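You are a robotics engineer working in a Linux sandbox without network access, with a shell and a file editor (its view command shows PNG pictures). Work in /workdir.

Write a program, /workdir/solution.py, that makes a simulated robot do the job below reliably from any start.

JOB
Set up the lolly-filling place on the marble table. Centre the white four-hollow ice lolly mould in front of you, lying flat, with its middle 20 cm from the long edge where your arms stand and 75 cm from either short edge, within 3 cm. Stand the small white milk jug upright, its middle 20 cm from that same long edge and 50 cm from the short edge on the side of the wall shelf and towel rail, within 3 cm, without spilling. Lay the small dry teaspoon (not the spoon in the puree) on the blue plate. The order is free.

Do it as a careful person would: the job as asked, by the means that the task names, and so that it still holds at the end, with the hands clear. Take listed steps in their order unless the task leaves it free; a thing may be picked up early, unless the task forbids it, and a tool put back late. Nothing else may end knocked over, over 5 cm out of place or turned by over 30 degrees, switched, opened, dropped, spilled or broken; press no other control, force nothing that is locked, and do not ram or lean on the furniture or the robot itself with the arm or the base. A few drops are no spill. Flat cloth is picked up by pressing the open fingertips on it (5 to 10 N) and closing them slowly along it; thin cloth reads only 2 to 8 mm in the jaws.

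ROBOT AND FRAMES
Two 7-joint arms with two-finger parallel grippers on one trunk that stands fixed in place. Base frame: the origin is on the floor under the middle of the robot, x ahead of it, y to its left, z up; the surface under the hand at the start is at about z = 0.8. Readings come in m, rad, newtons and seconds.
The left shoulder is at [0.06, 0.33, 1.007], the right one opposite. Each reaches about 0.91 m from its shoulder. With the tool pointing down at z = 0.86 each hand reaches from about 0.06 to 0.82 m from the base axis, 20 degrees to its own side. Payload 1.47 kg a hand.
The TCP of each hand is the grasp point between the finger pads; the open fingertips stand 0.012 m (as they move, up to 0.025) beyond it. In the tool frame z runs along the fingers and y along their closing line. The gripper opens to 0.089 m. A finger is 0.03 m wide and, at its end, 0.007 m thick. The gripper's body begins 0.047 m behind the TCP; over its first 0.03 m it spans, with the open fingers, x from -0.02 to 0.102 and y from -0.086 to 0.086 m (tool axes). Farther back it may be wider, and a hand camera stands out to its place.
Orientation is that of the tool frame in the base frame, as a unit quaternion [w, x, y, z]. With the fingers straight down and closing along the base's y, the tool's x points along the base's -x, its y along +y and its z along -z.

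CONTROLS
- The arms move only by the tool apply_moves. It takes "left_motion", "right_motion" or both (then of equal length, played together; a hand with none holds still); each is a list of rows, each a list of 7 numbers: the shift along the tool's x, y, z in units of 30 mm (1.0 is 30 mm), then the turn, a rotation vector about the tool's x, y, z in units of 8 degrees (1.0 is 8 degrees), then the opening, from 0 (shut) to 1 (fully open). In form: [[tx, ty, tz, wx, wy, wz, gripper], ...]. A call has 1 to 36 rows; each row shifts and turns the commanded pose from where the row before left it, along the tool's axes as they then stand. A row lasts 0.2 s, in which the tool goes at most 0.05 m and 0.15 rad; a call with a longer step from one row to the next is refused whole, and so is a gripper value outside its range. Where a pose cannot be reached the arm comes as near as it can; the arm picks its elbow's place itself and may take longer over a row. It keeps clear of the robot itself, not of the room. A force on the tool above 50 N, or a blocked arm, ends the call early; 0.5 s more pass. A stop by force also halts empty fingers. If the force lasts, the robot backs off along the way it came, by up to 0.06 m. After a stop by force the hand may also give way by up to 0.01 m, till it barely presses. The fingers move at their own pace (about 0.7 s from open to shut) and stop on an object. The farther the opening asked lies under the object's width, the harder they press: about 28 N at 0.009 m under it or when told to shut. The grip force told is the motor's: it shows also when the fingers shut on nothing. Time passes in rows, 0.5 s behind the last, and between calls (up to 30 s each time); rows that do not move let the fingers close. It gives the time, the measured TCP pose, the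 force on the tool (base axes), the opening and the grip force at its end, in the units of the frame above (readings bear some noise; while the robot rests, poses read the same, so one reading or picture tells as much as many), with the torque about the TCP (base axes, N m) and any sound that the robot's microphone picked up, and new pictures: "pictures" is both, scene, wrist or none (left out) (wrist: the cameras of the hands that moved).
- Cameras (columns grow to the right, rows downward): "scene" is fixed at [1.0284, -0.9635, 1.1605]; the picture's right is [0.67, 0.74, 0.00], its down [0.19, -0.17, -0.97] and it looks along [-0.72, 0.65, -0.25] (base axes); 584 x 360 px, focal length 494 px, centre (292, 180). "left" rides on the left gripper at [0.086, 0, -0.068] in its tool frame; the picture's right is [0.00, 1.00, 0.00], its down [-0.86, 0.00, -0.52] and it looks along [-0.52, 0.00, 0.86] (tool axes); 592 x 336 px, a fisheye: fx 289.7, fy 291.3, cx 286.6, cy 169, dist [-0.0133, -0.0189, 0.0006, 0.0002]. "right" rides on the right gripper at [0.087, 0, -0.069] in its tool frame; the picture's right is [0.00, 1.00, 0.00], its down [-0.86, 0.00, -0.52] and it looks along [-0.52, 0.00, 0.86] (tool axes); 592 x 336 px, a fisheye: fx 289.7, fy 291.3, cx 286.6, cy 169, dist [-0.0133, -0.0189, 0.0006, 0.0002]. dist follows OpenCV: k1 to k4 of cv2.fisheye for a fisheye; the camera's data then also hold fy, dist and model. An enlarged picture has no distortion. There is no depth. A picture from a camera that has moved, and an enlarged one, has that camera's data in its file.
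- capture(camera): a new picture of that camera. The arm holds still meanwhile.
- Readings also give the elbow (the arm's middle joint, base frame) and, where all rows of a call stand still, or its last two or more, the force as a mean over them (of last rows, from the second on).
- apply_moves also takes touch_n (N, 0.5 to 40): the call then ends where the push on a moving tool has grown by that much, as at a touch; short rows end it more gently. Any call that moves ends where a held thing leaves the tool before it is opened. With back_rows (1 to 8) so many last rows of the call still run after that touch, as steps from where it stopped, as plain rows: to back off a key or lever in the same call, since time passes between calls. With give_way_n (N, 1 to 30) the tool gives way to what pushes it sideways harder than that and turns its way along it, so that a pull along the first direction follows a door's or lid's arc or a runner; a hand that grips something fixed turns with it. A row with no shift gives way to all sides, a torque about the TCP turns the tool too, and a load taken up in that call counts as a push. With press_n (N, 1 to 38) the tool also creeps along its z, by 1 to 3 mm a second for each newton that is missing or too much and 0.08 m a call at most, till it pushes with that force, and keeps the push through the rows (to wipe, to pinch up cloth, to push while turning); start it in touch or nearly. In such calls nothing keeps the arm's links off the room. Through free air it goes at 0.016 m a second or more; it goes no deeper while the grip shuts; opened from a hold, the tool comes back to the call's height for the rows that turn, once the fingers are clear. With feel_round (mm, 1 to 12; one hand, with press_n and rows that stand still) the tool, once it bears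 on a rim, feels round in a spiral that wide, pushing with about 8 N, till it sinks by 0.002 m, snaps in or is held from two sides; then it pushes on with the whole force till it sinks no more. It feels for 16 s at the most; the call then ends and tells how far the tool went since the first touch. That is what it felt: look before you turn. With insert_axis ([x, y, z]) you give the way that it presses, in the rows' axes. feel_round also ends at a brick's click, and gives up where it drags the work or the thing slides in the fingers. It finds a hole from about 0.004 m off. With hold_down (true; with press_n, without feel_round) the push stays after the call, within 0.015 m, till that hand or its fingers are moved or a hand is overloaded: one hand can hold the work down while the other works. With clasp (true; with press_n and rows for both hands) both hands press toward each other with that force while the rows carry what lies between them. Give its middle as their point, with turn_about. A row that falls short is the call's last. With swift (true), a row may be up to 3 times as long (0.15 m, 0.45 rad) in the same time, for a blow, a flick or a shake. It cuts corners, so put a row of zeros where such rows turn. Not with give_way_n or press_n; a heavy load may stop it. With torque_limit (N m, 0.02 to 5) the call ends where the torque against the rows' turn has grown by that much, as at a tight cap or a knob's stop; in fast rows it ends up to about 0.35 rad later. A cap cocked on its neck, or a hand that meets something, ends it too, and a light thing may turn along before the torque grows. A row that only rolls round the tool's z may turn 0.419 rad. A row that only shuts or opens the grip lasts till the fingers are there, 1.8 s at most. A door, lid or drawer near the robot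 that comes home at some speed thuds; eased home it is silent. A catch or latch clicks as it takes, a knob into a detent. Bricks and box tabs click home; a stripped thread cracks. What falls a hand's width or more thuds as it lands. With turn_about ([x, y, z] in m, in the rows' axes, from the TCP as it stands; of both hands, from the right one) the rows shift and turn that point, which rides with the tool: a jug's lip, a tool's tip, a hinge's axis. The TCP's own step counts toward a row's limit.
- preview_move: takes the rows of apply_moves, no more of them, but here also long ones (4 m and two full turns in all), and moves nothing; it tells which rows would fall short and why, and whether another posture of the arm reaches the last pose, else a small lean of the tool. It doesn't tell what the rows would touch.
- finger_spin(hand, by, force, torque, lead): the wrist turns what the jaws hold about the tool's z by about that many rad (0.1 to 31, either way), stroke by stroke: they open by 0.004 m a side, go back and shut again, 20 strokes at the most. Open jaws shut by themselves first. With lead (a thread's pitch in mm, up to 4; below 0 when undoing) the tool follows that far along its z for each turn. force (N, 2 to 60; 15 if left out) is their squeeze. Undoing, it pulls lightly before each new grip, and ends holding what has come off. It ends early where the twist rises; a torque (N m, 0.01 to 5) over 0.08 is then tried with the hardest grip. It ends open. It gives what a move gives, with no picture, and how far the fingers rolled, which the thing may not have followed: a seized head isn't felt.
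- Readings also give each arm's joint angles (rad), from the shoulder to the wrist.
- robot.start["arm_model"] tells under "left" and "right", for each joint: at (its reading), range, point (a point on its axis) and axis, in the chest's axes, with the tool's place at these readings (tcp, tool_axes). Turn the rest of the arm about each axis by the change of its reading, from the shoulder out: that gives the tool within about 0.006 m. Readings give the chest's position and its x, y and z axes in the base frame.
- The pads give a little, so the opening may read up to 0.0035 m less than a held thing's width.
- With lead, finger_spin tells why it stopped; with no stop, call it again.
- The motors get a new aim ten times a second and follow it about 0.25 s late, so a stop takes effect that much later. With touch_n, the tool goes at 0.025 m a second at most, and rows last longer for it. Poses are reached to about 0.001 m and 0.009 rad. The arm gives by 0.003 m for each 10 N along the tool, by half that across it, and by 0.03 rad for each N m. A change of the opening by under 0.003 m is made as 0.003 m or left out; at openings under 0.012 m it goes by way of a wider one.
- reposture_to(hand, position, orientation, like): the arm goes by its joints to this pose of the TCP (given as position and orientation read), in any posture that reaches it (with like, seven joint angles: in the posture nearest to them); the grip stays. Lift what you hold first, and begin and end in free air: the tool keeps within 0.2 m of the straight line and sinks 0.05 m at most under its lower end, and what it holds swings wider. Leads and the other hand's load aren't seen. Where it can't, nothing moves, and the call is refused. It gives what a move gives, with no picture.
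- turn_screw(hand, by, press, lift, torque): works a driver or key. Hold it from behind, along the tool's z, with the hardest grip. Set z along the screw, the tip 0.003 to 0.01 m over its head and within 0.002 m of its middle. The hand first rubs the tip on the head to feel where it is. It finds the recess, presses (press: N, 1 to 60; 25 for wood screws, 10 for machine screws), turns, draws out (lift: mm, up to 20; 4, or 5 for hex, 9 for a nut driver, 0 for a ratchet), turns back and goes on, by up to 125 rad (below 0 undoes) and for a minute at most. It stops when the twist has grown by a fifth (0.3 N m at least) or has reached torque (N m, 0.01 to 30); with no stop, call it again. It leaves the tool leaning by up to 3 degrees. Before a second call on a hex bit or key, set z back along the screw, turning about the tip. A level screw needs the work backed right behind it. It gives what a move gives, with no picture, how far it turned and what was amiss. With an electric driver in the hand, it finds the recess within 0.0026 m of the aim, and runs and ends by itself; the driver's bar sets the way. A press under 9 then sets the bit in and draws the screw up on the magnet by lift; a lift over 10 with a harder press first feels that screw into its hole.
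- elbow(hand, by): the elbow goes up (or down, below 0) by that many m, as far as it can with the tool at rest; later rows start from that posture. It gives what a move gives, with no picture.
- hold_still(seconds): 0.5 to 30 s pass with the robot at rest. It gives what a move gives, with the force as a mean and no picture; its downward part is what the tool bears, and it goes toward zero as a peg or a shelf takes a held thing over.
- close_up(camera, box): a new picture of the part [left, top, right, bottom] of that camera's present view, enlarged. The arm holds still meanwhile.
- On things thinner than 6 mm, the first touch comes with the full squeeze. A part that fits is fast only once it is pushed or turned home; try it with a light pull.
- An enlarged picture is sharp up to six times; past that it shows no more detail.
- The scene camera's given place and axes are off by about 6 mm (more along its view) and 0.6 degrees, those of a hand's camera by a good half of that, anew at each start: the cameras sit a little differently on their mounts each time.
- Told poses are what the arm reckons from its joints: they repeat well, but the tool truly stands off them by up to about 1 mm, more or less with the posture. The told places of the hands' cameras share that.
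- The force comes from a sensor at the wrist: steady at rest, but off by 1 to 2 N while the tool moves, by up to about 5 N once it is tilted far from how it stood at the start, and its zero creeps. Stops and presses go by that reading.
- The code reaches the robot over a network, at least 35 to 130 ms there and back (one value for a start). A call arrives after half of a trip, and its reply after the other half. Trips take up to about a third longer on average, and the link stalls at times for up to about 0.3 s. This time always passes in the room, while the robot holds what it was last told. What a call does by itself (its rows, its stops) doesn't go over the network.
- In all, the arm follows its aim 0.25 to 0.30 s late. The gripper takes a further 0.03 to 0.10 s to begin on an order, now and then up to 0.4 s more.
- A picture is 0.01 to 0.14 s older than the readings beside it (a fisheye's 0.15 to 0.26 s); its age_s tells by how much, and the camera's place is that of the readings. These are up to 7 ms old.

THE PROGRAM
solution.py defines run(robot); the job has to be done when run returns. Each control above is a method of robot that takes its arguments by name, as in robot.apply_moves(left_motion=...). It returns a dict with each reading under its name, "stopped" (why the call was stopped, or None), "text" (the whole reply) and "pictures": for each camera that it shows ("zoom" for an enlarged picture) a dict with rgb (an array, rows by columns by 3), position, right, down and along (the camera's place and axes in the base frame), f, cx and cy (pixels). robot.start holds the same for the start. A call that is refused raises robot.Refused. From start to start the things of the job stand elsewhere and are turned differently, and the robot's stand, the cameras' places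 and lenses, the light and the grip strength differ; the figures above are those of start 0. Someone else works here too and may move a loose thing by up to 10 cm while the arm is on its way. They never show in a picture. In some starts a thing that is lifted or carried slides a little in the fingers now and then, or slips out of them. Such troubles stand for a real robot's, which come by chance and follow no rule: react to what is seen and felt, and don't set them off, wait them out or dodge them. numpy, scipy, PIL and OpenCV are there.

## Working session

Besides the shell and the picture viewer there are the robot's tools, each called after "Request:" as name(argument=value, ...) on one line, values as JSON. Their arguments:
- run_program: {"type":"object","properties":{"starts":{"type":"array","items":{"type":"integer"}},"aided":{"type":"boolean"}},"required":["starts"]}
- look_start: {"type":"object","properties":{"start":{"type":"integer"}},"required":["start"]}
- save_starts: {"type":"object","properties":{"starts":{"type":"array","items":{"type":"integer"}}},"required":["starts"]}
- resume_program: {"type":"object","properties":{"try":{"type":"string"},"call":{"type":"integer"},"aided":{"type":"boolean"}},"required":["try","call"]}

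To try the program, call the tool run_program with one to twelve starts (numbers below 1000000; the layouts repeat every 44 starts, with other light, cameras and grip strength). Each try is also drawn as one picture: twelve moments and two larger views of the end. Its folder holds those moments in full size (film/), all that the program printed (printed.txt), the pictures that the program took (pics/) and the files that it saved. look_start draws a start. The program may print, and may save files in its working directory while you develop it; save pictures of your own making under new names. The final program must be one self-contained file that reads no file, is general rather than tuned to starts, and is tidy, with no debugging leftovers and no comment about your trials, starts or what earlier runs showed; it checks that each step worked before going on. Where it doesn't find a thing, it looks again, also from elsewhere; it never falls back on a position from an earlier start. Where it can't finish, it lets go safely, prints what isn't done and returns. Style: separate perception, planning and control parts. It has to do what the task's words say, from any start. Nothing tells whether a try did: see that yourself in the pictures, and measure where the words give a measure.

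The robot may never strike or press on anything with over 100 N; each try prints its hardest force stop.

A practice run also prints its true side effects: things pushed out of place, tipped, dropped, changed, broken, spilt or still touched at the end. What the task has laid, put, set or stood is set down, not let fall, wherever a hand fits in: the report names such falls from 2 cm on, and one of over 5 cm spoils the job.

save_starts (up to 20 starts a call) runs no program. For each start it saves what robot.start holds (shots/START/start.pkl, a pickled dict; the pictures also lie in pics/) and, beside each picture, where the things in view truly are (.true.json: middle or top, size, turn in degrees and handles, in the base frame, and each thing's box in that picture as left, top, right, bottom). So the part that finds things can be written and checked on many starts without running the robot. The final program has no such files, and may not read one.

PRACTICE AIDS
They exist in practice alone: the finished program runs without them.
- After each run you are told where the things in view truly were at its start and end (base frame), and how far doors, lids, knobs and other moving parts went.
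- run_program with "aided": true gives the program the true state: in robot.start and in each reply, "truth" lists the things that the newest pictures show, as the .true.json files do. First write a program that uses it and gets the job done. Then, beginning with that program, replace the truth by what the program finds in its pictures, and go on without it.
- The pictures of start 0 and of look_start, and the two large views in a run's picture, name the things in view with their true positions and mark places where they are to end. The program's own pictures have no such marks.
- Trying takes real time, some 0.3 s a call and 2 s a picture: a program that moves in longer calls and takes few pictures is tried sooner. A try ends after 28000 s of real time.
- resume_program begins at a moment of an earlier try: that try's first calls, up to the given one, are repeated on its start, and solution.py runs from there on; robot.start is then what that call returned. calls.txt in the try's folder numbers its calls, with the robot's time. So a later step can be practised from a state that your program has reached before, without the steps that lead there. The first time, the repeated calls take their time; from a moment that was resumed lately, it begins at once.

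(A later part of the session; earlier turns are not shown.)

```bash
cd /workdir && ls runs | tail -20 && cat dev/x_rim.py && wc -l src/* && cat runs/028_start93/trace.txt | cut -c1-220 | head -300
```

```text
023_start103
023_start107
023_start112
023_start91
023_start93
024_start93
025_start93
026_start93
027_start27
027_start29
027_start30
027_start31
027_start53
027_start63
027_start72
027_start99
028_start137
028_start151
028_start156
028_start93

_run=run
def run(robot):
    job=Job(robot); job.survey(); rng=np.random.default_rng()
    drops=[0]; _bring=Job.bring; _letgo=Hand.let_go; flag=[False]
    def let_go(s):
        if flag[0] and s.holds: s.arm.grip(s.handling.opening)
        _letgo(s)
    Hand.let_go=let_go
    def bring(s,T):
        S=s.scene
        if T.shape is SPOON and T.final and flag[0] is None:
            flag[0]=True
            if drops[0]==0:
                d=rng.uniform(0.09,0.13); k=next(i for i,(p,l) in enumerate(T.route) if norm(p.xy-S.places[PLATE].xy)<d); route=T.route[:max(k,1)+1]
            else:
                src=S.places[SPOON]
                for _ in range(3000):
                    if drops[0]<3:
                        an=rng.uniform(-2.9,-0.9); yaw=an+rng.choice([-1,1])*np.pi/2+rng.uniform(-.15,.15)
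                        tgt=Place(S.places[PLATE].xy+rng.uniform(0.099,0.112)*unit(an)-rng.uniform(-.05,.05)*unit(yaw),yaw)
                    else:
                        M=S.places[MOULD]; yaw=M.yaw+rng.choice([0,np.pi/2,np.pi,-np.pi/2])+rng.uniform(-.1,.1)
                        tgt=Place(M.point(rng.uniform([-.12,-.16],[.1,.16])),yaw)
                        rm=room_around(S,SPOON,tgt.point(SPOON.footprint))
                        if not (0.001<rm.min() and rm.mean()<0.014): continue
                    tgt=Place(tgt.xy,src.yaw+wrap(tgt.yaw-src.yaw))
                    if abs(tgt.yaw-src.yaw)<1.6 and within_reach(T.grasp.side,T.grasp.pose.carried(src,tgt)) and S.grid.sample(S.heights(SPOON,PLATE),tgt.point(SPOON.footprint),0).max()<.012 and intrusion(S,S.heights(SPOON),hand_points(T.grasp.pose.carried(src,tgt).raised(.033),.022))<0: break
                else: tgt=src; print('no target')
                route=[(src,.033),(tgt,.033)]
            p=route[-1][0]; print('DROP at',S.places[PLATE].local(p.xy),round(norm(p.xy-S.places[PLATE].xy),3),'radial',round(np.degrees(wrap(p.yaw-np.arctan2(*(p.xy-S.places[PLATE].xy)[::-1])))),'lift',round(route[-1][1],3))
            _bring(s,replace(T,route=route,final=False)); flag[0]=False; drops[0]+=1
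            t=[t for t in s.arms[T.grasp.side].robot.capture(camera=T.grasp.side)['truth'] if t['name']=='teaspoon']
            print('  truth',t and (t[0]['centre'],t[0]['yaw']),'belief',SPOON in S.places and (S.places[SPOON].xy,round(np.degrees(S.places[SPOON].yaw)),round(S.scores[SPOON],2),S.floors[SPOON]))
        else: _bring(s,T)
    Job.bring=bring
    global ORDER
    ORDER_=ORDER
    for n in range(4):
        flag[0]=None; S=job.scene
        if n:
            for _ in range(4):
                T=plan_transfer(S,SPOON,job.failures[SPOON]); T=T and job.aim(T)
                if T: job.bring(T); break
        for g in range(24):
            if not job.can_plan(SPOON) or (is_done(S,SPOON) and flag[0] is not None): break
            T=plan_transfer(S,SPOON,job.failures[SPOON])
            if T is None: print('NO PLAN'); break
            T=job.aim(T)
            if T: job.bring(T)
        print('episode',n,'done',is_done(S,SPOON),'goes',g); job.failures[SPOON]=Failures()
        if not is_done(S,SPOON): break
    job.park(*SIDES)
  121 src/a_head.py
  103 src/b_shapes.py
  218 src/c_perc.py
   73 src/d_map.py
  116 src/e_scene.py
  384 src/f_plan.py
  195 src/g_control.py
  175 src/h_job.py
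 1385 total
left to [0.33 0.58 1.1 ] v 0.2 t None err [ 0.0002  0.0006 -0.0005]  [0.5, 0.0, -0.3] 0.0888 q7 0.045 elb 1.2981 [-0.002, 0.3172] 7.2 
right to [ 0.34   -0.2492  1.122 ] v 0.2 t None err [ 0.0001 -0.0002 -0.0002]  [0.0, 0.1, 0.0] 0.0888 q7 -1.166 elb 1.235 [-0.049, -0.487] 11.6 
  look 1 right
right to [ 0.3624 -0.12    1.2067] v 0.2 t None err [-0.      0.0005  0.0002]  [0.3, -0.1, 0.1] 0.0888 q7 0.602 elb 1.285 [-0.044, -0.3549] 16.2 
  look 2 right
right to [ 0.5813 -0.1     1.1974] v 0.2 t None err [ 0.0007 -0.0007 -0.0004]  [0.4, 0.2, 0.0] 0.0888 q7 0.574 elb 1.3009 [0.0991, -0.3061] 18.7 
  look 3 right
right to [ 0.6867 -0.42    1.1655] v 0.2 t None err [0.0006 0.0007 0.0003]  [0.3, -0.1, 0.0] 0.0888 q7 -0.239 elb 1.2921 [0.1449, -0.3411] 21.7 
  look 4 right
right to [ 0.58   -0.23    1.0856] v 0.2 t None err [ 0.0007 -0.0003  0.0005]  [0.2, 0.1, 0.1] 0.0888 q7 1.861 elb 1.28 [0.174, -0.2961] 26.4 
  look 5 right
right to [ 0.3624 -0.55    1.2067] v 0.2 t None err [-0.0001  0.0001 -0.0001]  [0.4, -0.1, -0.2] 0.0888 q7 -0.291 elb 1.2581 [-0.0811, -0.4062] 30.8 
   ELBOW [-0.0811, -0.4062, 1.2581] -> [-0.051, -0.3258, 1.2831] q7 -0.548 []
  look 6 right
right to [ 0.33 -0.58  1.1 ] v 0.2 t None err [0.0004 0.     0.0005]  [0.0, 0.2, 0.3] 0.0888 q7 0.059 elb 1.298 [-0.0031, -0.3201] 35.2 
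left to [0.34   0.2492 1.122 ] v 0.2 t None err [-0.0013 -0.0006 -0.0008]  [0.0, -0.6, 0.1] 0.0888 q7 -1.457 elb 1.2649 [-0.0769, 0.3892] 40.6 
  look 7 left
left to [0.3624 0.12   1.2067] v 0.2 t None err [-0.0005  0.0002  0.0005]  [0.0, -0.2, -0.3] 0.0888 q7 0.34 elb 1.2661 [-0.0789, 0.2799] 45.2 
   ELBOW [-0.0789, 0.2799, 1.2661] -> [-0.0559, 0.3359, 1.2811] q7 0.522 []
  look 8 left
left to [0.5813 0.1    1.1974] v 0.2 t None err [0.0011 0.0006 0.0003]  [0.0, -0.2, 0.0] 0.0888 q7 0.569 elb 1.301 [0.099, 0.3058] 48.9 
  look 9 left
left to [0.6867 0.42   1.1655] v 0.2 t None err [-0.0009  0.0007  0.0019]  [0.2, 0.0, -0.1] 0.0888 q7 -0.215 elb 1.293 [0.142, 0.3451] 51.9 
  look 10 left
left to [0.58   0.23   1.0856] v 0.2 t None err [ 0.0001 -0.0001 -0.0007]  [0.2, 0.0, 0.1] 0.0888 q7 1.88 elb 1.2811 [0.1739, 0.3031] 56.6 
  look 11 left
left to [0.3624 0.55   1.2067] v 0.2 t None err [-0.0002 -0.001   0.0019]  [0.8, 0.2, -0.2] 0.0888 q7 -0.4 elb 1.2708 [-0.07, 0.371] 61.1 
  look 12 left
    cand [(0.93, [0.382, 0.43], 2), (0.76, [0.892, 0.552], -180), (0.5, [0.87, 0.562], 1)]
  match plate 12 True (0.93, array([0.3818, 0.4302]), 2, 0.0)
    cand [(0.59, [0.617, 0.065], -47), (0.59, [0.617, 0.065], -47), (0.43, [0.573, 0.024], -47)]
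  match mould 12 True (0.59, array([0.6169, 0.0653]), -47, 0.0)
    cand [(0.61, [0.299, -0.25], -89), (0.32, [0.19, 0.461], -76), (0.31, [0.659, 0.576], 30)]
  match jug 12 True (0.61, array([ 0.2992, -0.2495]), -89, 0.0)
    cand [(0.64, [0.651, -0.098], -89), (0.47, [0.514, 0.797], 106), (0.42, [0.63, -0.452], 172)]
  match teaspoon 12 True (0.64, array([ 0.6506, -0.0985]), -89, 0.0)
PLAN teaspoon ('left', 0.0, (0.008, 0), array([25., -0.]), 'floor', 0.0, np.False_, 0.55, True, 2.9, array([0.3818, 0.4302]), -14, np.float64(0.030000000000000006))
left to [ 0.6506 -0.0959  0.969 ] v 0.2 t None err [0.0015 0.0009 0.0005]  [0.0, -0.6, 0.5] 0.0216 q7 -1.197 elb 1.1738 [0.2701, 0.201] 82.7 
  look 13 left
    cand [(0.8, [0.649, -0.099], -90), (0.41, [0.651, -0.062], 89), (0.39, [0.619, -0.107], -59)]
  match teaspoon 1 True (0.8, array([ 0.6492, -0.0988]), -90, 0.0)
>>> DROP at [ 0.0048 -0.1289] 0.129 radial 72 lift 0.03
left to [ 0.6492 -0.0962  0.889 ] v 0.08 t None err [ 0.0005 -0.0005 -0.001 ]  [0.5, -0.1, 0.6] 0.0216 q7 -1.29 elb 1.1638 [0.275, 0.1959] 85.4 
  look 14 left
    cand [(0.78, [0.648, -0.1], -90), (0.45, [0.652, -0.068], 91)]
  unmoved True
left to [ 0.6492 -0.0962  0.849 ] v 0.025 t 4.0 err [0.0002 0.0003 0.    ]  [0.2, -0.4, 0.4] 0.0216 q7 -1.321 elb 1.152 [0.2811, 0.193] 88.5 
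  look 15 left
    cand [(0.76, [0.648, -0.099], -89), (0.51, [0.65, -0.081], -97)]
  unmoved True
left to [ 0.6494 -0.0959  0.824 ] v 0.008 t 3.0 err [-0.0001  0.0004  0.005 ] stopped in row 16 (left hand): the force on the tool changed [-0.3, -0.5, 0.9] 0.0216 q7 -1.339 elb 1.146 [0.2841, 0.1921] 92.6 
left to [ 0.6493 -0.0955  0.83  ] v 0.01 t None err [ 0.0002  0.0001 -0.0003]  [0.1, -0.5, 0.4] 0.0216 q7 -1.337 elb 1.146 [0.2841, 0.1921] 93.4 
grip 0.0 0.0064 [0.2, -0.6, 0.6]
left to [ 0.6493 -0.0953  0.839 ] v 0.03 t None err [-0.0004 -0.0001  0.0001]  [0.2, -0.8, -0.3] 0.0064 q7 -1.337 elb 1.1499 [0.283, 0.1939] 97.2 
left to [0.3881 0.3021 0.859 ] v 0.1 t None err [-0.0006 -0.0006  0.0017]  [0.1, -0.6, 0.2] 0.0064 q7 -0.511 elb 1.2848 [-0.0459, 0.3301] 109.5 
grip 0.022 0.022 [0.2, -0.6, 0.4]
left to [0.3876 0.3015 0.969 ] v 0.08 t None err [-0.0004 -0.0002  0.0004]  [0.2, -0.5, 0.4] 0.022 q7 -0.408 elb 1.2391 [-0.125, 0.3071] 114.1 
  look 16 left
    cand [(0.63, [0.384, 0.302], -15), (0.48, [0.369, 0.307], -13), (0.32, [0.404, 0.306], -172)]
  match teaspoon 1 True (0.63, array([0.3842, 0.3019]), -15, 0.0)
== end of go
>>>   truth ([0.386, 0.302, 0.807], -15.0) belief (array([0.3842, 0.3019]), -15, np.float64(0.63), 0.0)
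PLAN teaspoon ('left', 0.0, (0.008, 0), array([0., 0.]), 'floor', 0.0, np.False_, 0.01, True, 0.89, array([0.3818, 0.4302]), -15, np.float64(0.03000000000000002))
left to [0.3919 0.2999 0.965 ] v 0.2 t None err [0.0004 0.0005 0.    ]  [0.0, -0.3, -0.2] 0.022 q7 -0.284 elb 1.2901 [-0.027, 0.298] 117.2 
  look 17 left
    cand [(0.6, [0.385, 0.301], -15), (0.44, [0.366, 0.307], -14), (0.37, [0.345, 0.311], 9)]
  match teaspoon 1 True (0.6, array([0.3854, 0.3015]), -15, 0.0)
left to [0.3931 0.2994 0.885 ] v 0.08 t None err [-0.0004 -0.0002 -0.0002]  [-0.2, -0.4, -0.2] 0.022 q7 -0.269 elb 1.299 [0.008, 0.3039] 120.0 
  look 18 left
    cand [(0.61, [0.383, 0.302], -15), (0.4, [0.436, 0.358], -132)]
  unmoved True
left to [0.3931 0.2994 0.845 ] v 0.025 t 4.0 err [-0.0007 -0.0001 -0.0001]  [-0.2, -0.5, 0.0] 0.022 q7 -0.251 elb 1.3029 [0.0369, 0.3091] 123.1 
  look 19 left
    cand [(0.57, [0.383, 0.302], -15), (0.42, [0.437, 0.361], -132)]
  unmoved True
left to [0.3924 0.2993 0.82  ] v 0.008 t 3.0 err [ 0.0003 -0.0001  0.0055] stopped in row 15 (left hand): the force on the tool changed [0.5, -0.7, 0.1] 0.022 q7 -0.237 elb 1.304 [0.054, 0.312] 126.9 
left to [0.3927 0.2992 0.8265] v 0.01 t None err [ 0.     -0.0001 -0.0002]  [0.5, -0.4, 0.1] 0.022 q7 -0.237 elb 1.3039 [0.0531, 0.312] 127.6 
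grip 0.0 0.0064 [0.5, -0.4, 0.0]
left to [0.3927 0.2991 0.855 ] v 0.03 t None err [0.0001 0.0002 0.0001]  [-0.2, -0.2, -0.5] 0.0064 q7 -0.255 elb 1.302 [0.0289, 0.3079] 131.6 
left to [0.3896 0.4282 0.855 ] v 0.1 t None err [-0.0009  0.      0.    ]  [-0.2, -0.5, -0.3] 0.0064 q7 -0.564 elb 1.3038 [0.0431, 0.3198] 134.2 
  look 20 left
    cand [(0.76, [0.378, 0.431], 2), (0.76, [0.379, 0.431], -174), (0.43, [0.361, 0.436], 0)]
  match plate 1 True (0.76, array([0.3784, 0.4309]), 2, 0.0)
left to [0.3887 0.4282 0.819 ] v 0.008 t 3.5 err [0.0004 0.0002 0.0135] stopped in row 16 (left hand): the force on the tool changed [0.2, -0.3, 0.3] 0.0064 q7 -0.56 elb 1.3051 [0.06, 0.327] 138.2 
grip 0.022 0.022 [0.0, -0.3, 0.2]
left to [0.3892 0.4284 0.965 ] v 0.08 t None err [-0.0006 -0.0004 -0.0002]  [-0.2, -0.4, 0.0] 0.022 q7 -0.564 elb 1.2951 [-0.009, 0.3029] 143.0 
  look 21 left
    cand [(0.71, [0.38, 0.431], -15), (0.59, [0.37, 0.434], -14), (0.41, [0.418, 0.339], 17)]
  match teaspoon 1 True (0.69, array([0.3802, 0.4313]), -15, 0.007)
  look 22 left
    cand [(0.95, [0.379, 0.431], 1), (0.95, [0.379, 0.431], 9), (0.46, [0.365, 0.441], 0)]
  match plate 1 True (0.95, array([0.3795, 0.4307]), 1, 0.0)
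== end of go
>>> episode 0 done True goes 2
PLAN teaspoon ('left', 0.0, (0.008, 0), array([0., 0.]), 'floor', 0.02, np.False_, 0.43, True, 0.43, array([0.3795, 0.4307]), -15, np.float64(0.03000000000000002))
left to [0.3879 0.4293 0.965 ] v 0.2 t None err [-0.0005 -0.0006 -0.0006]  [0.0, -0.6, 0.0] 0.022 q7 -0.562 elb 1.295 [-0.011, 0.3018] 145.6 
  look 23 left
    cand [(0.67, [0.38, 0.431], -15), (0.67, [0.38, 0.431], -15), (0.41, [0.421, 0.34], 19)]
  match teaspoon 1 True (0.66, array([0.3796, 0.4311]), -15, 0.007)
>>> DROP at [ 0.0049 -0.1058] 0.106 radial 109 lift 0.033
left to [0.3873 0.429  0.905 ] v 0.08 t None err [0.0004 0.0002 0.0008]  [0.3, -0.2, 0.0] 0.022 q7 -0.569 elb 1.3001 [0.0119, 0.311] 147.9 
  look 24 left
    cand [(0.72, [0.379, 0.431], -15), (0.52, [0.364, 0.435], -14)]
  unmoved True
left to [0.3873 0.429  0.865 ] v 0.025 t 4.0 err [ 0.0004  0.0003 -0.0002]  [0.4, -0.3, -0.2] 0.022 q7 -0.576 elb 1.3029 [0.035, 0.319] 151.2 
  look 25 left
    cand [(0.67, [0.381, 0.435], -19), (0.46, [0.36, 0.438], -12)]
  unmoved True
left to [0.3877 0.4293 0.82  ] v 0.008 t 3.0 err [0.0001 0.0004 0.0114] stopped in row 24 (left hand): the force on the tool changed [0.1, 0.0, 0.3] 0.022 q7 -0.572 elb 1.305 [0.0589, 0.3279] 156.9 
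left to [0.3878 0.4297 0.8324] v 0.01 t None err [ 0.0001 -0.0003  0.0001]  [-0.2, -0.1, 0.2] 0.022 q7 -0.572 elb 1.305 [0.0589, 0.3279] 157.7 
grip 0.0 0.0064 [-0.2, -0.1, 0.2]
left to [0.388  0.4294 0.858 ] v 0.03 t None err [ 0.0002 -0.0002 -0.0004]  [-0.4, -0.5, -0.5] 0.0064 q7 -0.574 elb 1.3038 [0.0399, 0.3209] 162.0 
left to [0.3928 0.328  0.858 ] v 0.1 t None err [-0.0008 -0.0002 -0.0001]  [-0.2, -0.1, -0.3] 0.0064 q7 0.291 elb 1.302 [0.0259, 0.3049] 164.3 
grip 0.022 0.022 [-0.2, -0.1, 0.1]
left to [0.392 0.328 0.965] v 0.08 t None err [0.0007 0.0001 0.0005]  [-0.1, -0.7, 0.0] 0.022 q7 0.278 elb 1.29 [-0.024, 0.294] 168.7 
  look 26 left
    cand [(0.69, [0.388, 0.321], 15), (0.41, [0.35, 0.311], -163), (0.4, [0.375, 0.325], 176)]
  match teaspoon 1 True (0.69, array([0.3883, 0.3215]), 15, 0.0)
== end of go
>>>   truth ([0.388, 0.321, 0.807], 15.0) belief (array([0.3883, 0.3215]), 15, np.float64(0.69), 0.0)
PLAN teaspoon ('left', 0.0, (0.008, 0), array([0., 0.]), 'floor', 0.02, np.True_, 1.61, True, 2.37, array([0.3795, 0.4307]), 15, np.float64(0.03000000000000002))
left to [0.396  0.3236 0.965 ] v 0.2 t None err [-0.0004  0.0003 -0.0004]  [-0.2, -0.2, 0.1] 0.022 q7 0.183 elb 1.2918 [-0.0212, 0.298] 171.2 
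  look 27 left
    cand [(0.66, [0.389, 0.322], 15), (0.39, [0.461, 0.374], -119), (0.38, [0.352, 0.309], -159)]
  match teaspoon 1 True (0.66, array([0.3887, 0.3223]), 15, 0.0)
left to [0.3965 0.3244 0.905 ] v 0.08 t None err [ 0.0001 -0.0005  0.    ]  [0.1, -0.6, 0.0] 0.022 q7 0.19 elb 1.297 [0.0011, 0.303] 173.5 
  look 28 left
    cand [(0.67, [0.388, 0.322], 15), (0.37, [0.459, 0.374], -118)]
  unmoved True
left to [0.3965 0.3244 0.865 ] v 0.025 t 4.0 err [ 0.0006 -0.0002  0.0004]  [0.0, -0.2, 0.2] 0.022 q7 0.192 elb 1.302 [0.027, 0.3079] 176.8 
  look 29 left
    cand [(0.67, [0.388, 0.322], 15), (0.38, [0.408, 0.336], -138)]
  unmoved True
left to [0.3965 0.3244 0.8465] v 0.008 t 4.0 err [ 0.0004  0.0001 -0.0001]  [0.0, -0.4, 0.3] 0.022 q7 0.195 elb 1.3029 [0.04, 0.3111] 180.1 
grip 0.0 0.0 [0.0, -0.4, 0.2]
>>> teaspoon: the jaws closed to 0 mm, which is not its width
grip 0.022 0.022 [0.0, -0.4, 0.2]
left to [0.397  0.3245 0.965 ] v 0.08 t None err [-0.001  -0.0002 -0.0002]  [0.1, -0.3, -0.2] 0.022 q7 0.168 elb 1.2912 [-0.022, 0.2958] 186.5 
  look 30 left
    cand [(0.67, [0.389, 0.322], 15), (0.41, [0.461, 0.374], -120), (0.39, [0.351, 0.309], -162)]
  match teaspoon 1 True (0.67, array([0.389, 0.322]), 15, 0.0)
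== end of go
PLAN teaspoon ('left', 0.0, (-0.012, 0), array([0., 0.]), 'floor', 0.02, np.True_, 1.91, True, 2.64, array([0.3795, 0.4307]), 15, np.float64(0.03000000000000002))
left to [0.3774 0.3189 0.965 ] v 0.2 t None err [0.0006 0.     0.    ]  [0.4, -0.3, 0.1] 0.022 q7 0.169 elb 1.2841 [-0.0422, 0.292] 188.8 
  look 31 left
    cand [(0.65, [0.389, 0.322], 15), (0.44, [0.285, 0.382], -59), (0.39, [0.274, 0.412], -81)]
  match teaspoon 1 True (0.65, array([0.3887, 0.3224]), 15, 0.0)
left to [0.3772 0.3193 0.905 ] v 0.08 t None err [-0.0002 -0.0001 -0.0014]  [-0.4, -0.5, 0.2] 0.022 q7 0.182 elb 1.292 [-0.0201, 0.2971] 191.1 
  look 32 left
    cand [(0.69, [0.388, 0.322], 15), (0.42, [0.416, 0.339], 31)]
  unmoved True
left to [0.3772 0.3193 0.865 ] v 0.025 t 4.0 err [-0.0007 -0.0001  0.0004]  [-0.3, -0.7, -0.2] 0.022 q7 0.188 elb 1.298 [0.003, 0.3011] 194.2 
  look 33 left
    cand [(0.65, [0.387, 0.322], 15), (0.39, [0.41, 0.338], 25)]
  unmoved True
left to [0.3772 0.3193 0.8465] v 0.008 t 4.0 err [ 0.0006 -0.0001  0.0005]  [0.1, -0.4, 0.2] 0.022 q7 0.195 elb 1.3011 [0.0179, 0.305] 197.5 
grip 0.0 0.0 [0.1, -0.4, 0.0]
>>> teaspoon: the jaws closed to 0 mm, which is not its width
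grip 0.022 0.022 [0.1, -0.4, 0.1]
left to [0.3777 0.3192 0.965 ] v 0.08 t None err [ 0.0001  0.0001 -0.0002]  [0.1, -0.3, -0.3] 0.022 q7 0.183 elb 1.285 [-0.041, 0.2949] 204.2 
  look 34 left
    cand [(0.69, [0.388, 0.322], 15), (0.44, [0.284, 0.382], -59), (0.4, [0.351, 0.31], -162)]
  match teaspoon 1 True (0.69, array([0.3883, 0.3218]), 15, 0.0)
== end of go
PLAN teaspoon ('left', 0.0, (-0.07, 0), array([0., 0.]), 'floor', 0.0, np.False_, 0.32, False, -4.52, array([0.4083, 0.2872]), 15, 0.0)
left to [0.3206 0.3039 0.9643] v 0.2 t None err [ 0.0001  0.0007 -0.0003]  [-0.1, -0.5, -0.2] 0.0 q7 0.182 elb 1.253 [-0.1019, 0.286] 206.7 
  look 35 left
    cand [(0.44, [0.389, 0.321], 14), (0.44, [0.388, 0.321], 14), (0.35, [0.293, 0.374], -56)]
    cand [(0.42, [0.391, 0.322], 14), (0.42, [0.391, 0.322], 14), (0.35, [0.286, 0.395], 119)]
    cand [(0.4, [0.394, 0.323], 15), (0.35, [0.298, 0.373], -55), (0.35, [0.29, 0.392], 119)]
  match teaspoon 1 False (0.69, array([0.3883, 0.3218]), 15, 0.0)
>>> teaspoon: not made out from above, looking from other sides
left to [0.3883 0.3218 1.03  ] v 0.2 t None err [-0.0001  0.0002  0.0002]  [0.3, -0.3, -0.5] 0.0888 q7 -1.25 elb 1.2872 [-0.0382, 0.3512] 211.4 
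  look 36 left
left to [0.3883 0.3218 1.03  ] v 0.2 t None err [-0.0001  0.0003  0.0012]  [0.0, -0.3, -0.4] 0.0888 q7 -0.059 elb 1.287 [-0.0401, 0.3138] 214.9 
  look 37 left
left to [0.3883 0.3218 1.03  ] v 0.2 t None err [ 0.0001  0.0003 -0.0005]  [-0.4, -0.6, -0.5] 0.0888 q7 1.129 elb 1.2833 [-0.0351, 0.27] 218.4 
  look 38 left
    cand [(0.63, [0.388, 0.322], 15), (0.36, [0.462, 0.374], -120), (0.33, [0.287, 0.386], 126)]
  match teaspoon 3 True (0.63, array([0.3878, 0.3216]), 15, 0.0)
left to [0.3203 0.3031 0.9643] v 0.2 t None err [ 0.0001  0.0001 -0.0001]  [0.4, -0.5, -0.4] 0.0 q7 0.258 elb 1.2539 [-0.104, 0.3058] 221.6 
left to [0.3204 0.3032 0.8193] v 0.008 t 3.0 err [0.     0.0001 0.0085] stopped in row 26 (left hand): the force on the tool changed [0.2, -0.5, 1.7] 0.0 q7 0.265 elb 1.2889 [-0.033, 0.3111] 240.9 
left to [0.3204 0.3033 0.8288] v 0.01 t None err [-0.001   0.0001 -0.0011]  [-0.1, -0.2, 0.5] 0.0 q7 0.264 elb 1.2889 [-0.034, 0.311] 241.7 
left to [0.3406 0.2693 0.8277] v 0.015 t None err [ 0.0005  0.0003 -0.0007]  [-0.8, 0.5, 2.9] 0.0 q7 0.346 elb 1.2967 [-0.0032, 0.3131] 245.6 
left to [0.3411 0.2696 0.9643] v 0.08 t None err [-0.0004  0.0001 -0.0015]  [-0.1, -0.6, -0.4] 0.0 q7 0.339 elb 1.2701 [-0.079, 0.3141] 248.6 
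  look 39 left
    cand [(0.5, [0.394, 0.312], 35), (0.49, [0.396, 0.314], 35), (0.36, [0.303, 0.363], -47)]
    cand [(0.48, [0.396, 0.312], 35), (0.48, [0.396, 0.312], 35), (0.48, [0.396, 0.312], 35)]
    cand [(0.45, [0.401, 0.314], 35), (0.4, [0.409, 0.319], 34), (0.37, [0.306, 0.363], -50)]
  match teaspoon 1 False (0.63, array([0.4083, 0.2877]), 15, 0.0)
>>> teaspoon: not made out from above, looking from other sides
left to [0.4083 0.2877 1.03  ] v 0.2 t None err [0.0001 0.0007 0.0008]  [-0.1, -0.1, -0.1] 0.0888 q7 -1.251 elb 1.294 [-0.0121, 0.3591] 253.3 
  look 40 left
left to [0.4083 0.2877 1.03  ] v 0.2 t None err [ 0.0001 -0.0001 -0.0007]  [-0.5, -0.4, -0.6] 0.0888 q7 -0.019 elb 1.2951 [-0.0159, 0.3307] 256.8 
  look 41 left
left to [0.4083 0.2877 1.03  ] v 0.2 t None err [-0.0001 -0.0002  0.    ]  [-0.1, -0.5, -0.5] 0.0888 q7 1.189 elb 1.2931 [-0.018, 0.3018] 260.0 
  look 42 left
    cand [(0.63, [0.395, 0.313], 34), (0.63, [0.395, 0.313], 34), (0.38, [0.463, 0.379], -117)]
  match teaspoon 3 True (0.63, array([0.3952, 0.3127]), 34, 0.0)
== end of go
PLAN teaspoon ('left', 3.1, (-0.012, 0), array([0., 0.]), 'floor', 0.0, np.False_, 0.42, True, 1.36, array([0.3795, 0.4307]), 64, np.float64(0.03000000000000002))
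left to [0.3852 0.306  0.965 ] v 0.2 t None err [ 0.0002 -0.0005  0.0015]  [-0.3, -0.7, -0.4] 0.0216 q7 -2.286 elb 1.284 [-0.024, 0.399] 268.1 
  look 43 left
    cand [(0.69, [0.394, 0.311], 33), (0.43, [0.306, 0.37], -59), (0.39, [0.298, 0.379], -66)]
  match teaspoon 1 True (0.66, array([0.3942, 0.3114]), 33, 0.0)
left to [0.3842 0.3048 0.885 ] v 0.08 t None err [ 0.0001  0.0003 -0.0006]  [0.2, -0.5, -0.1] 0.0216 q7 -2.302 elb 1.2941 [0.0059, 0.3862] 270.8 
  look 44 left
    cand [(0.69, [0.395, 0.312], 33), (0.45, [0.309, 0.368], -55)]
  unmoved True
left to [0.3842 0.3048 0.845 ] v 0.025 t 4.0 err [-0.0003  0.0003  0.0001]  [0.3, -0.7, 0.1] 0.0216 q7 -2.328 elb 1.3 [0.032, 0.3741] 273.9 
  look 45 left
    cand [(0.55, [0.395, 0.313], 33), (0.49, [0.327, 0.359], -42)]
  unmoved True
left to [0.3839 0.3051 0.82  ] v 0.008 t 3.0 err [0.0001 0.0001 0.0051] stopped in row 14 (left hand): the force on the tool changed [-0.2, -0.5, -0.4] 0.0216 q7 -2.344 elb 1.3021 [0.0479, 0.3651] 277.6 
left to [0.384  0.3052 0.8261] v 0.01 t None err [ 0.0001 -0.0002  0.0003]  [0.4, -0.6, -0.1] 0.0216 q7 -2.342 elb 1.302 [0.047, 0.366] 278.4 
grip 0.0 0.0076 [0.6, -0.5, 0.1]
left to [0.3841 0.305  0.855 ] v 0.03 t None err [ 0.0001  0.     -0.0002]  [0.3, -1.2, -1.9] 0.0076 q7 -2.334 elb 1.2987 [0.025, 0.3769] 282.4 
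left to [0.3742 0.42   0.855 ] v 0.1 t None err [-0.0008  0.0002  0.    ]  [1.0, -0.3, -0.7] 0.0032 q7 -2.098 elb 1.2972 [0.008, 0.373] 285.0 
  look 46 left
    cand [(0.69, [0.323, 0.529], -179), (0.69, [0.323, 0.529], -169), (0.69, [0.323, 0.529], 179)]
  match plate 1 True (0.69, array([0.3228, 0.5288]), -179, 0.0)
left to [0.3168 0.5183 0.855 ] v 0.06 t None err [ 0.0002 -0.0004 -0.0001]  [1.5, -0.9, -0.1] 0.0032 q7 -2.344 elb 1.288 [-0.027, 0.3731] 288.3 
left to [0.317  0.5179 0.819 ] v 0.008 t 3.5 err [0.0001 0.0001 0.035 ] stopped in row 3 (left hand): the force on the tool changed  [0.2, -0.5, -0.6] 0.0032 q7 -2.34 elb 1.288 [-0.027, 0.3731] 289.6 
grip 0.022 0.022 [0.2, -0.5, -0.3]
left to [0.3172 0.5181 0.965 ] v 0.08 t None err [ 0.0011 -0.0003  0.0002]  [0.5, -0.7, -0.5] 0.022 q7 -2.325 elb 1.2691 [-0.0769, 0.3681] 293.9 
  look 47 left
    cand [(0.71, [0.326, 0.514], 53), (0.68, [0.327, 0.517], 55), (0.43, [0.311, 0.526], 30)]
  match teaspoon 1 True (0.71, array([0.3261, 0.5136]), 53, 0.007)
  look 48 left
    cand [(0.97, [0.249, 0.602], -178), (0.97, [0.249, 0.602], 12), (0.97, [0.249, 0.602], -164)]
  match plate 1 True (0.97, array([0.2494, 0.6022]), -178, 0.0)
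== end of go
PLAN teaspoon ('left', 0.0, (0.008, 0), array([0., 0.]), 'floor', 0.02, np.True_, 1.87, True, 2.74, array([0.2494, 0.6022]), 53, np.float64(0.03000000000000002))
left to [0.3309 0.52   0.965 ] v 0.2 t None err [-0.0002  0.0001  0.0002]  [-0.2, -0.4, -0.2] 0.022 q7 0.351 elb 1.2909 [-0.0191, 0.29] 300.7 
  look 49 left
    cand [(0.74, [0.33, 0.517], 54), (0.47, [0.209, 0.504], 160), (0.46, [0.313, 0.531], 37)]
  match teaspoon 1 True (0.74, array([0.3298, 0.5168]), 54, 0.0)
left to [0.3345 0.5233 0.905 ] v 0.08 t None err [-0.0004  0.0002 -0.0011]  [0.2, -0.3, -0.1] 0.022 q7 0.37 elb 1.2991 [0.0071, 0.3051] 303.1 
  look 50 left
    cand [(0.71, [0.33, 0.517], 53), (0.5, [0.315, 0.532], 37)]
  unmoved True
left to [0.3345 0.5233 0.865 ] v 0.025 t 4.0 err [ 0.0001 -0.0003  0.0004]  [-0.1, -0.2, -0.1] 0.022 q7 0.363 elb 1.3021 [0.0262, 0.317] 306.1 
  look 51 left
    cand [(0.66, [0.33, 0.517], 53), (0.41, [0.316, 0.534], 32)]
  unmoved True
left to [0.3345 0.5233 0.8465] v 0.008 t 4.0 err [ 0.0007 -0.0001 -0.0003]  [0.1, -0.6, -0.1] 0.022 q7 0.36 elb 1.3038 [0.0391, 0.3238] 309.5 
grip 0.0 0.0 [0.1, -0.2, 0.1]
>>> teaspoon: the jaws closed to 0 mm, which is not its width
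grip 0.022 0.022 [0.0, -0.3, -0.1]
left to [0.3354 0.5233 0.965 ] v 0.08 t None err [-0.0007 -0.0006 -0.0002]  [-0.1, -0.2, -0.3] 0.022 q7 0.374 elb 1.2929 [-0.015, 0.293] 315.8 
  look 52 left
    cand [(0.67, [0.328, 0.518], 57), (0.46, [0.201, 0.507], 161), (0.46, [0.207, 0.508], 162)]
  match teaspoon 1 True (0.67, array([0.3282, 0.5181]), 57, 0.0)
== end of go
PLAN teaspoon ('left', 0.0, (-0.012, 0), array([0., 0.]), 'floor', 0.02, np.True_, 2.17, True, 3.04, array([0.2494, 0.6022]), 57, np.float64(0.03000000000000002))
left to [0.3217 0.508  0.965 ] v 0.2 t None err [-0.0004  0.0008 -0.0006]  [0.3, -0.4, -0.4] 0.022 q7 0.436 elb 1.2861 [-0.0321, 0.2811] 317.9 
  look 53 left
    cand [(0.69, [0.329, 0.517], 53), (0.48, [0.209, 0.507], 165), (0.48, [0.209, 0.507], 165)]
  match teaspoon 1 True (0.69, array([0.3293, 0.517 ]), 53, 0.0)
left to [0.3222 0.5074 0.905 ] v 0.08 t None err [ 0.0002 -0.0003  0.0004]  [0.1, -0.5, 0.0] 0.022 q7 0.379 elb 1.2939 [-0.0131, 0.2951] 320.2 
  look 54 left
    cand [(0.67, [0.329, 0.517], 53), (0.45, [0.2, 0.509], 159)]
  unmoved True
left to [0.3222 0.5074 0.865 ] v 0.025 t 4.0 err [-0.0001 -0.0005  0.0002]  [0.0, -0.5, -0.3] 0.022 q7 0.374 elb 1.299 [0.007, 0.307] 323.5 
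  look 55 left
    cand [(0.6, [0.329, 0.519], 61), (0.43, [0.313, 0.529], 38)]
  unmoved True
left to [0.3222 0.5074 0.8465] v 0.008 t 4.0 err [ 0.0006 -0.0006 -0.0007]  [0.1, -0.5, 0.2] 0.022 q7 0.372 elb 1.302 [0.021, 0.3152] 326.8 
grip 0.0 0.0 [0.2, -0.5, 0.1]
>>> teaspoon: the jaws closed to 0 mm, which is not its width
grip 0.022 0.022 [0.3, -0.5, 0.1]
left to [0.3228 0.5067 0.965 ] v 0.08 t None err [-0.0007 -0.0004 -0.0003]  [-0.7, -0.4, -0.4] 0.022 q7 0.38 elb 1.286 [-0.034, 0.2839] 333.3 
  look 56 left
    cand [(0.72, [0.33, 0.517], 54), (0.6, [0.334, 0.527], 59), (0.5, [0.21, 0.507], 169)]
  match teaspoon 1 True (0.72, array([0.3296, 0.5165]), 54, 0.0)
== end of go
PLAN teaspoon ('left', 0.0, (0.053, 0), array([0., 0.]), 'floor', 0.0, np.False_, 0.01, False, -4.47, array([0.3642, 0.4965]), 54, 0.0)
left to [0.3609 0.5593 0.9643] v 0.2 t None err [0.0006 0.0007 0.001 ]  [0.1, -0.6, -0.3] 0.0 q7 0.33 elb 1.302 [0.024, 0.317] 335.5 
  look 57 left
    cand [(0.57, [0.331, 0.52], 62), (0.52, [0.318, 0.53], 42), (0.45, [0.185, 0.513], 150)]
  match teaspoon 1 True (0.57, array([0.3314, 0.5198]), 62, 0.0)
PLAN teaspoon ('left', 0.0, (0.053, 0), array([0., 0.]), 'floor', 0.0, np.False_, 0.02, False, -4.39, array([0.3661, 0.4998]), 62, 0.0)
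left to [0.3567 0.5664 0.9643] v 0.2 t None err [-0.0003  0.0002 -0.0003]  [-0.2, -0.5, -0.3] 0.0 q7 0.435 elb 1.3019 [0.0252, 0.3171] 337.7 
  look 58 left
    cand [(0.6, [0.33, 0.517], 53), (0.42, [0.204, 0.503], -23), (0.41, [0.319, 0.529], 42)]
  match teaspoon 1 True (0.6, array([0.3297, 0.5172]), 53, 0.0)
PLAN teaspoon ('left', 0.0, (0.053, 0), array([0., 0.]), 'floor', 0.0, np.False_, 0.01, False, -4.47, array([0.3644, 0.4972]), 53, 0.0)
left to [0.3613 0.5597 0.9643] v 0.2 t None err [ 0.0001 -0.0002 -0.0002]  [0.0, -0.4, -0.3] 0.0 q7 0.321 elb 1.3021 [0.0239, 0.3179] 340.0 
left to [0.3614 0.5595 0.8193] v 0.008 t 3.0 err [ 0.0005 -0.0003  0.0122] stopped in row 24 (left hand): the force on the tool changed [0.0, -0.9, 0.6] 0.0 q7 0.297 elb 1.303 [0.0851, 0.353] 358.8 
left to [0.3619 0.5592 0.8325] v 0.01 t None err [ 0.     -0.0001 -0.0001]  [-0.2, -0.5, 0.2] 0.0 q7 0.297 elb 1.3031 [0.0838, 0.3519] 359.6 
left to [0.396  0.5397 0.8324] v 0.015 t None err [-0.0005  0.0004 -0.001 ]  [-1.8, -0.1, 4.5] 0.0 q7 0.37 elb 1.3008 [0.1011, 0.3561] 363.6 
left to [0.3955 0.5401 0.9643] v 0.08 t None err [ 0.0004 -0.0011 -0.0006]  [-0.1, -0.7, -0.1] 0.0 q7 0.394 elb 1.3041 [0.04, 0.3269] 366.6 
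  look 59 left
    cand [(0.64, [0.361, 0.503], 50), (0.47, [0.266, 0.502], 4), (0.44, [0.276, 0.504], 16)]
  match teaspoon 1 True (0.64, array([0.3611, 0.5027]), 50, 0.0)
== end of go
PLAN teaspoon ('left', 0.0, (0.008, 0), array([0., 0.]), 'floor', 0.0, np.False_, 0.52, True, 1.65, array([0.2494, 0.6022]), 50, np.float64(0.03000000000000002))
left to [0.3663 0.5089 0.965 ] v 0.2 t None err [-0.0007  0.     -0.0011]  [-0.2, -0.6, 0.0] 0.022 q7 0.387 elb 1.2979 [0.0011, 0.3079] 368.8 
  look 60 left
    cand [(0.73, [0.361, 0.501], 51), (0.44, [0.227, 0.501], -14), (0.44, [0.255, 0.503], -163)]
```

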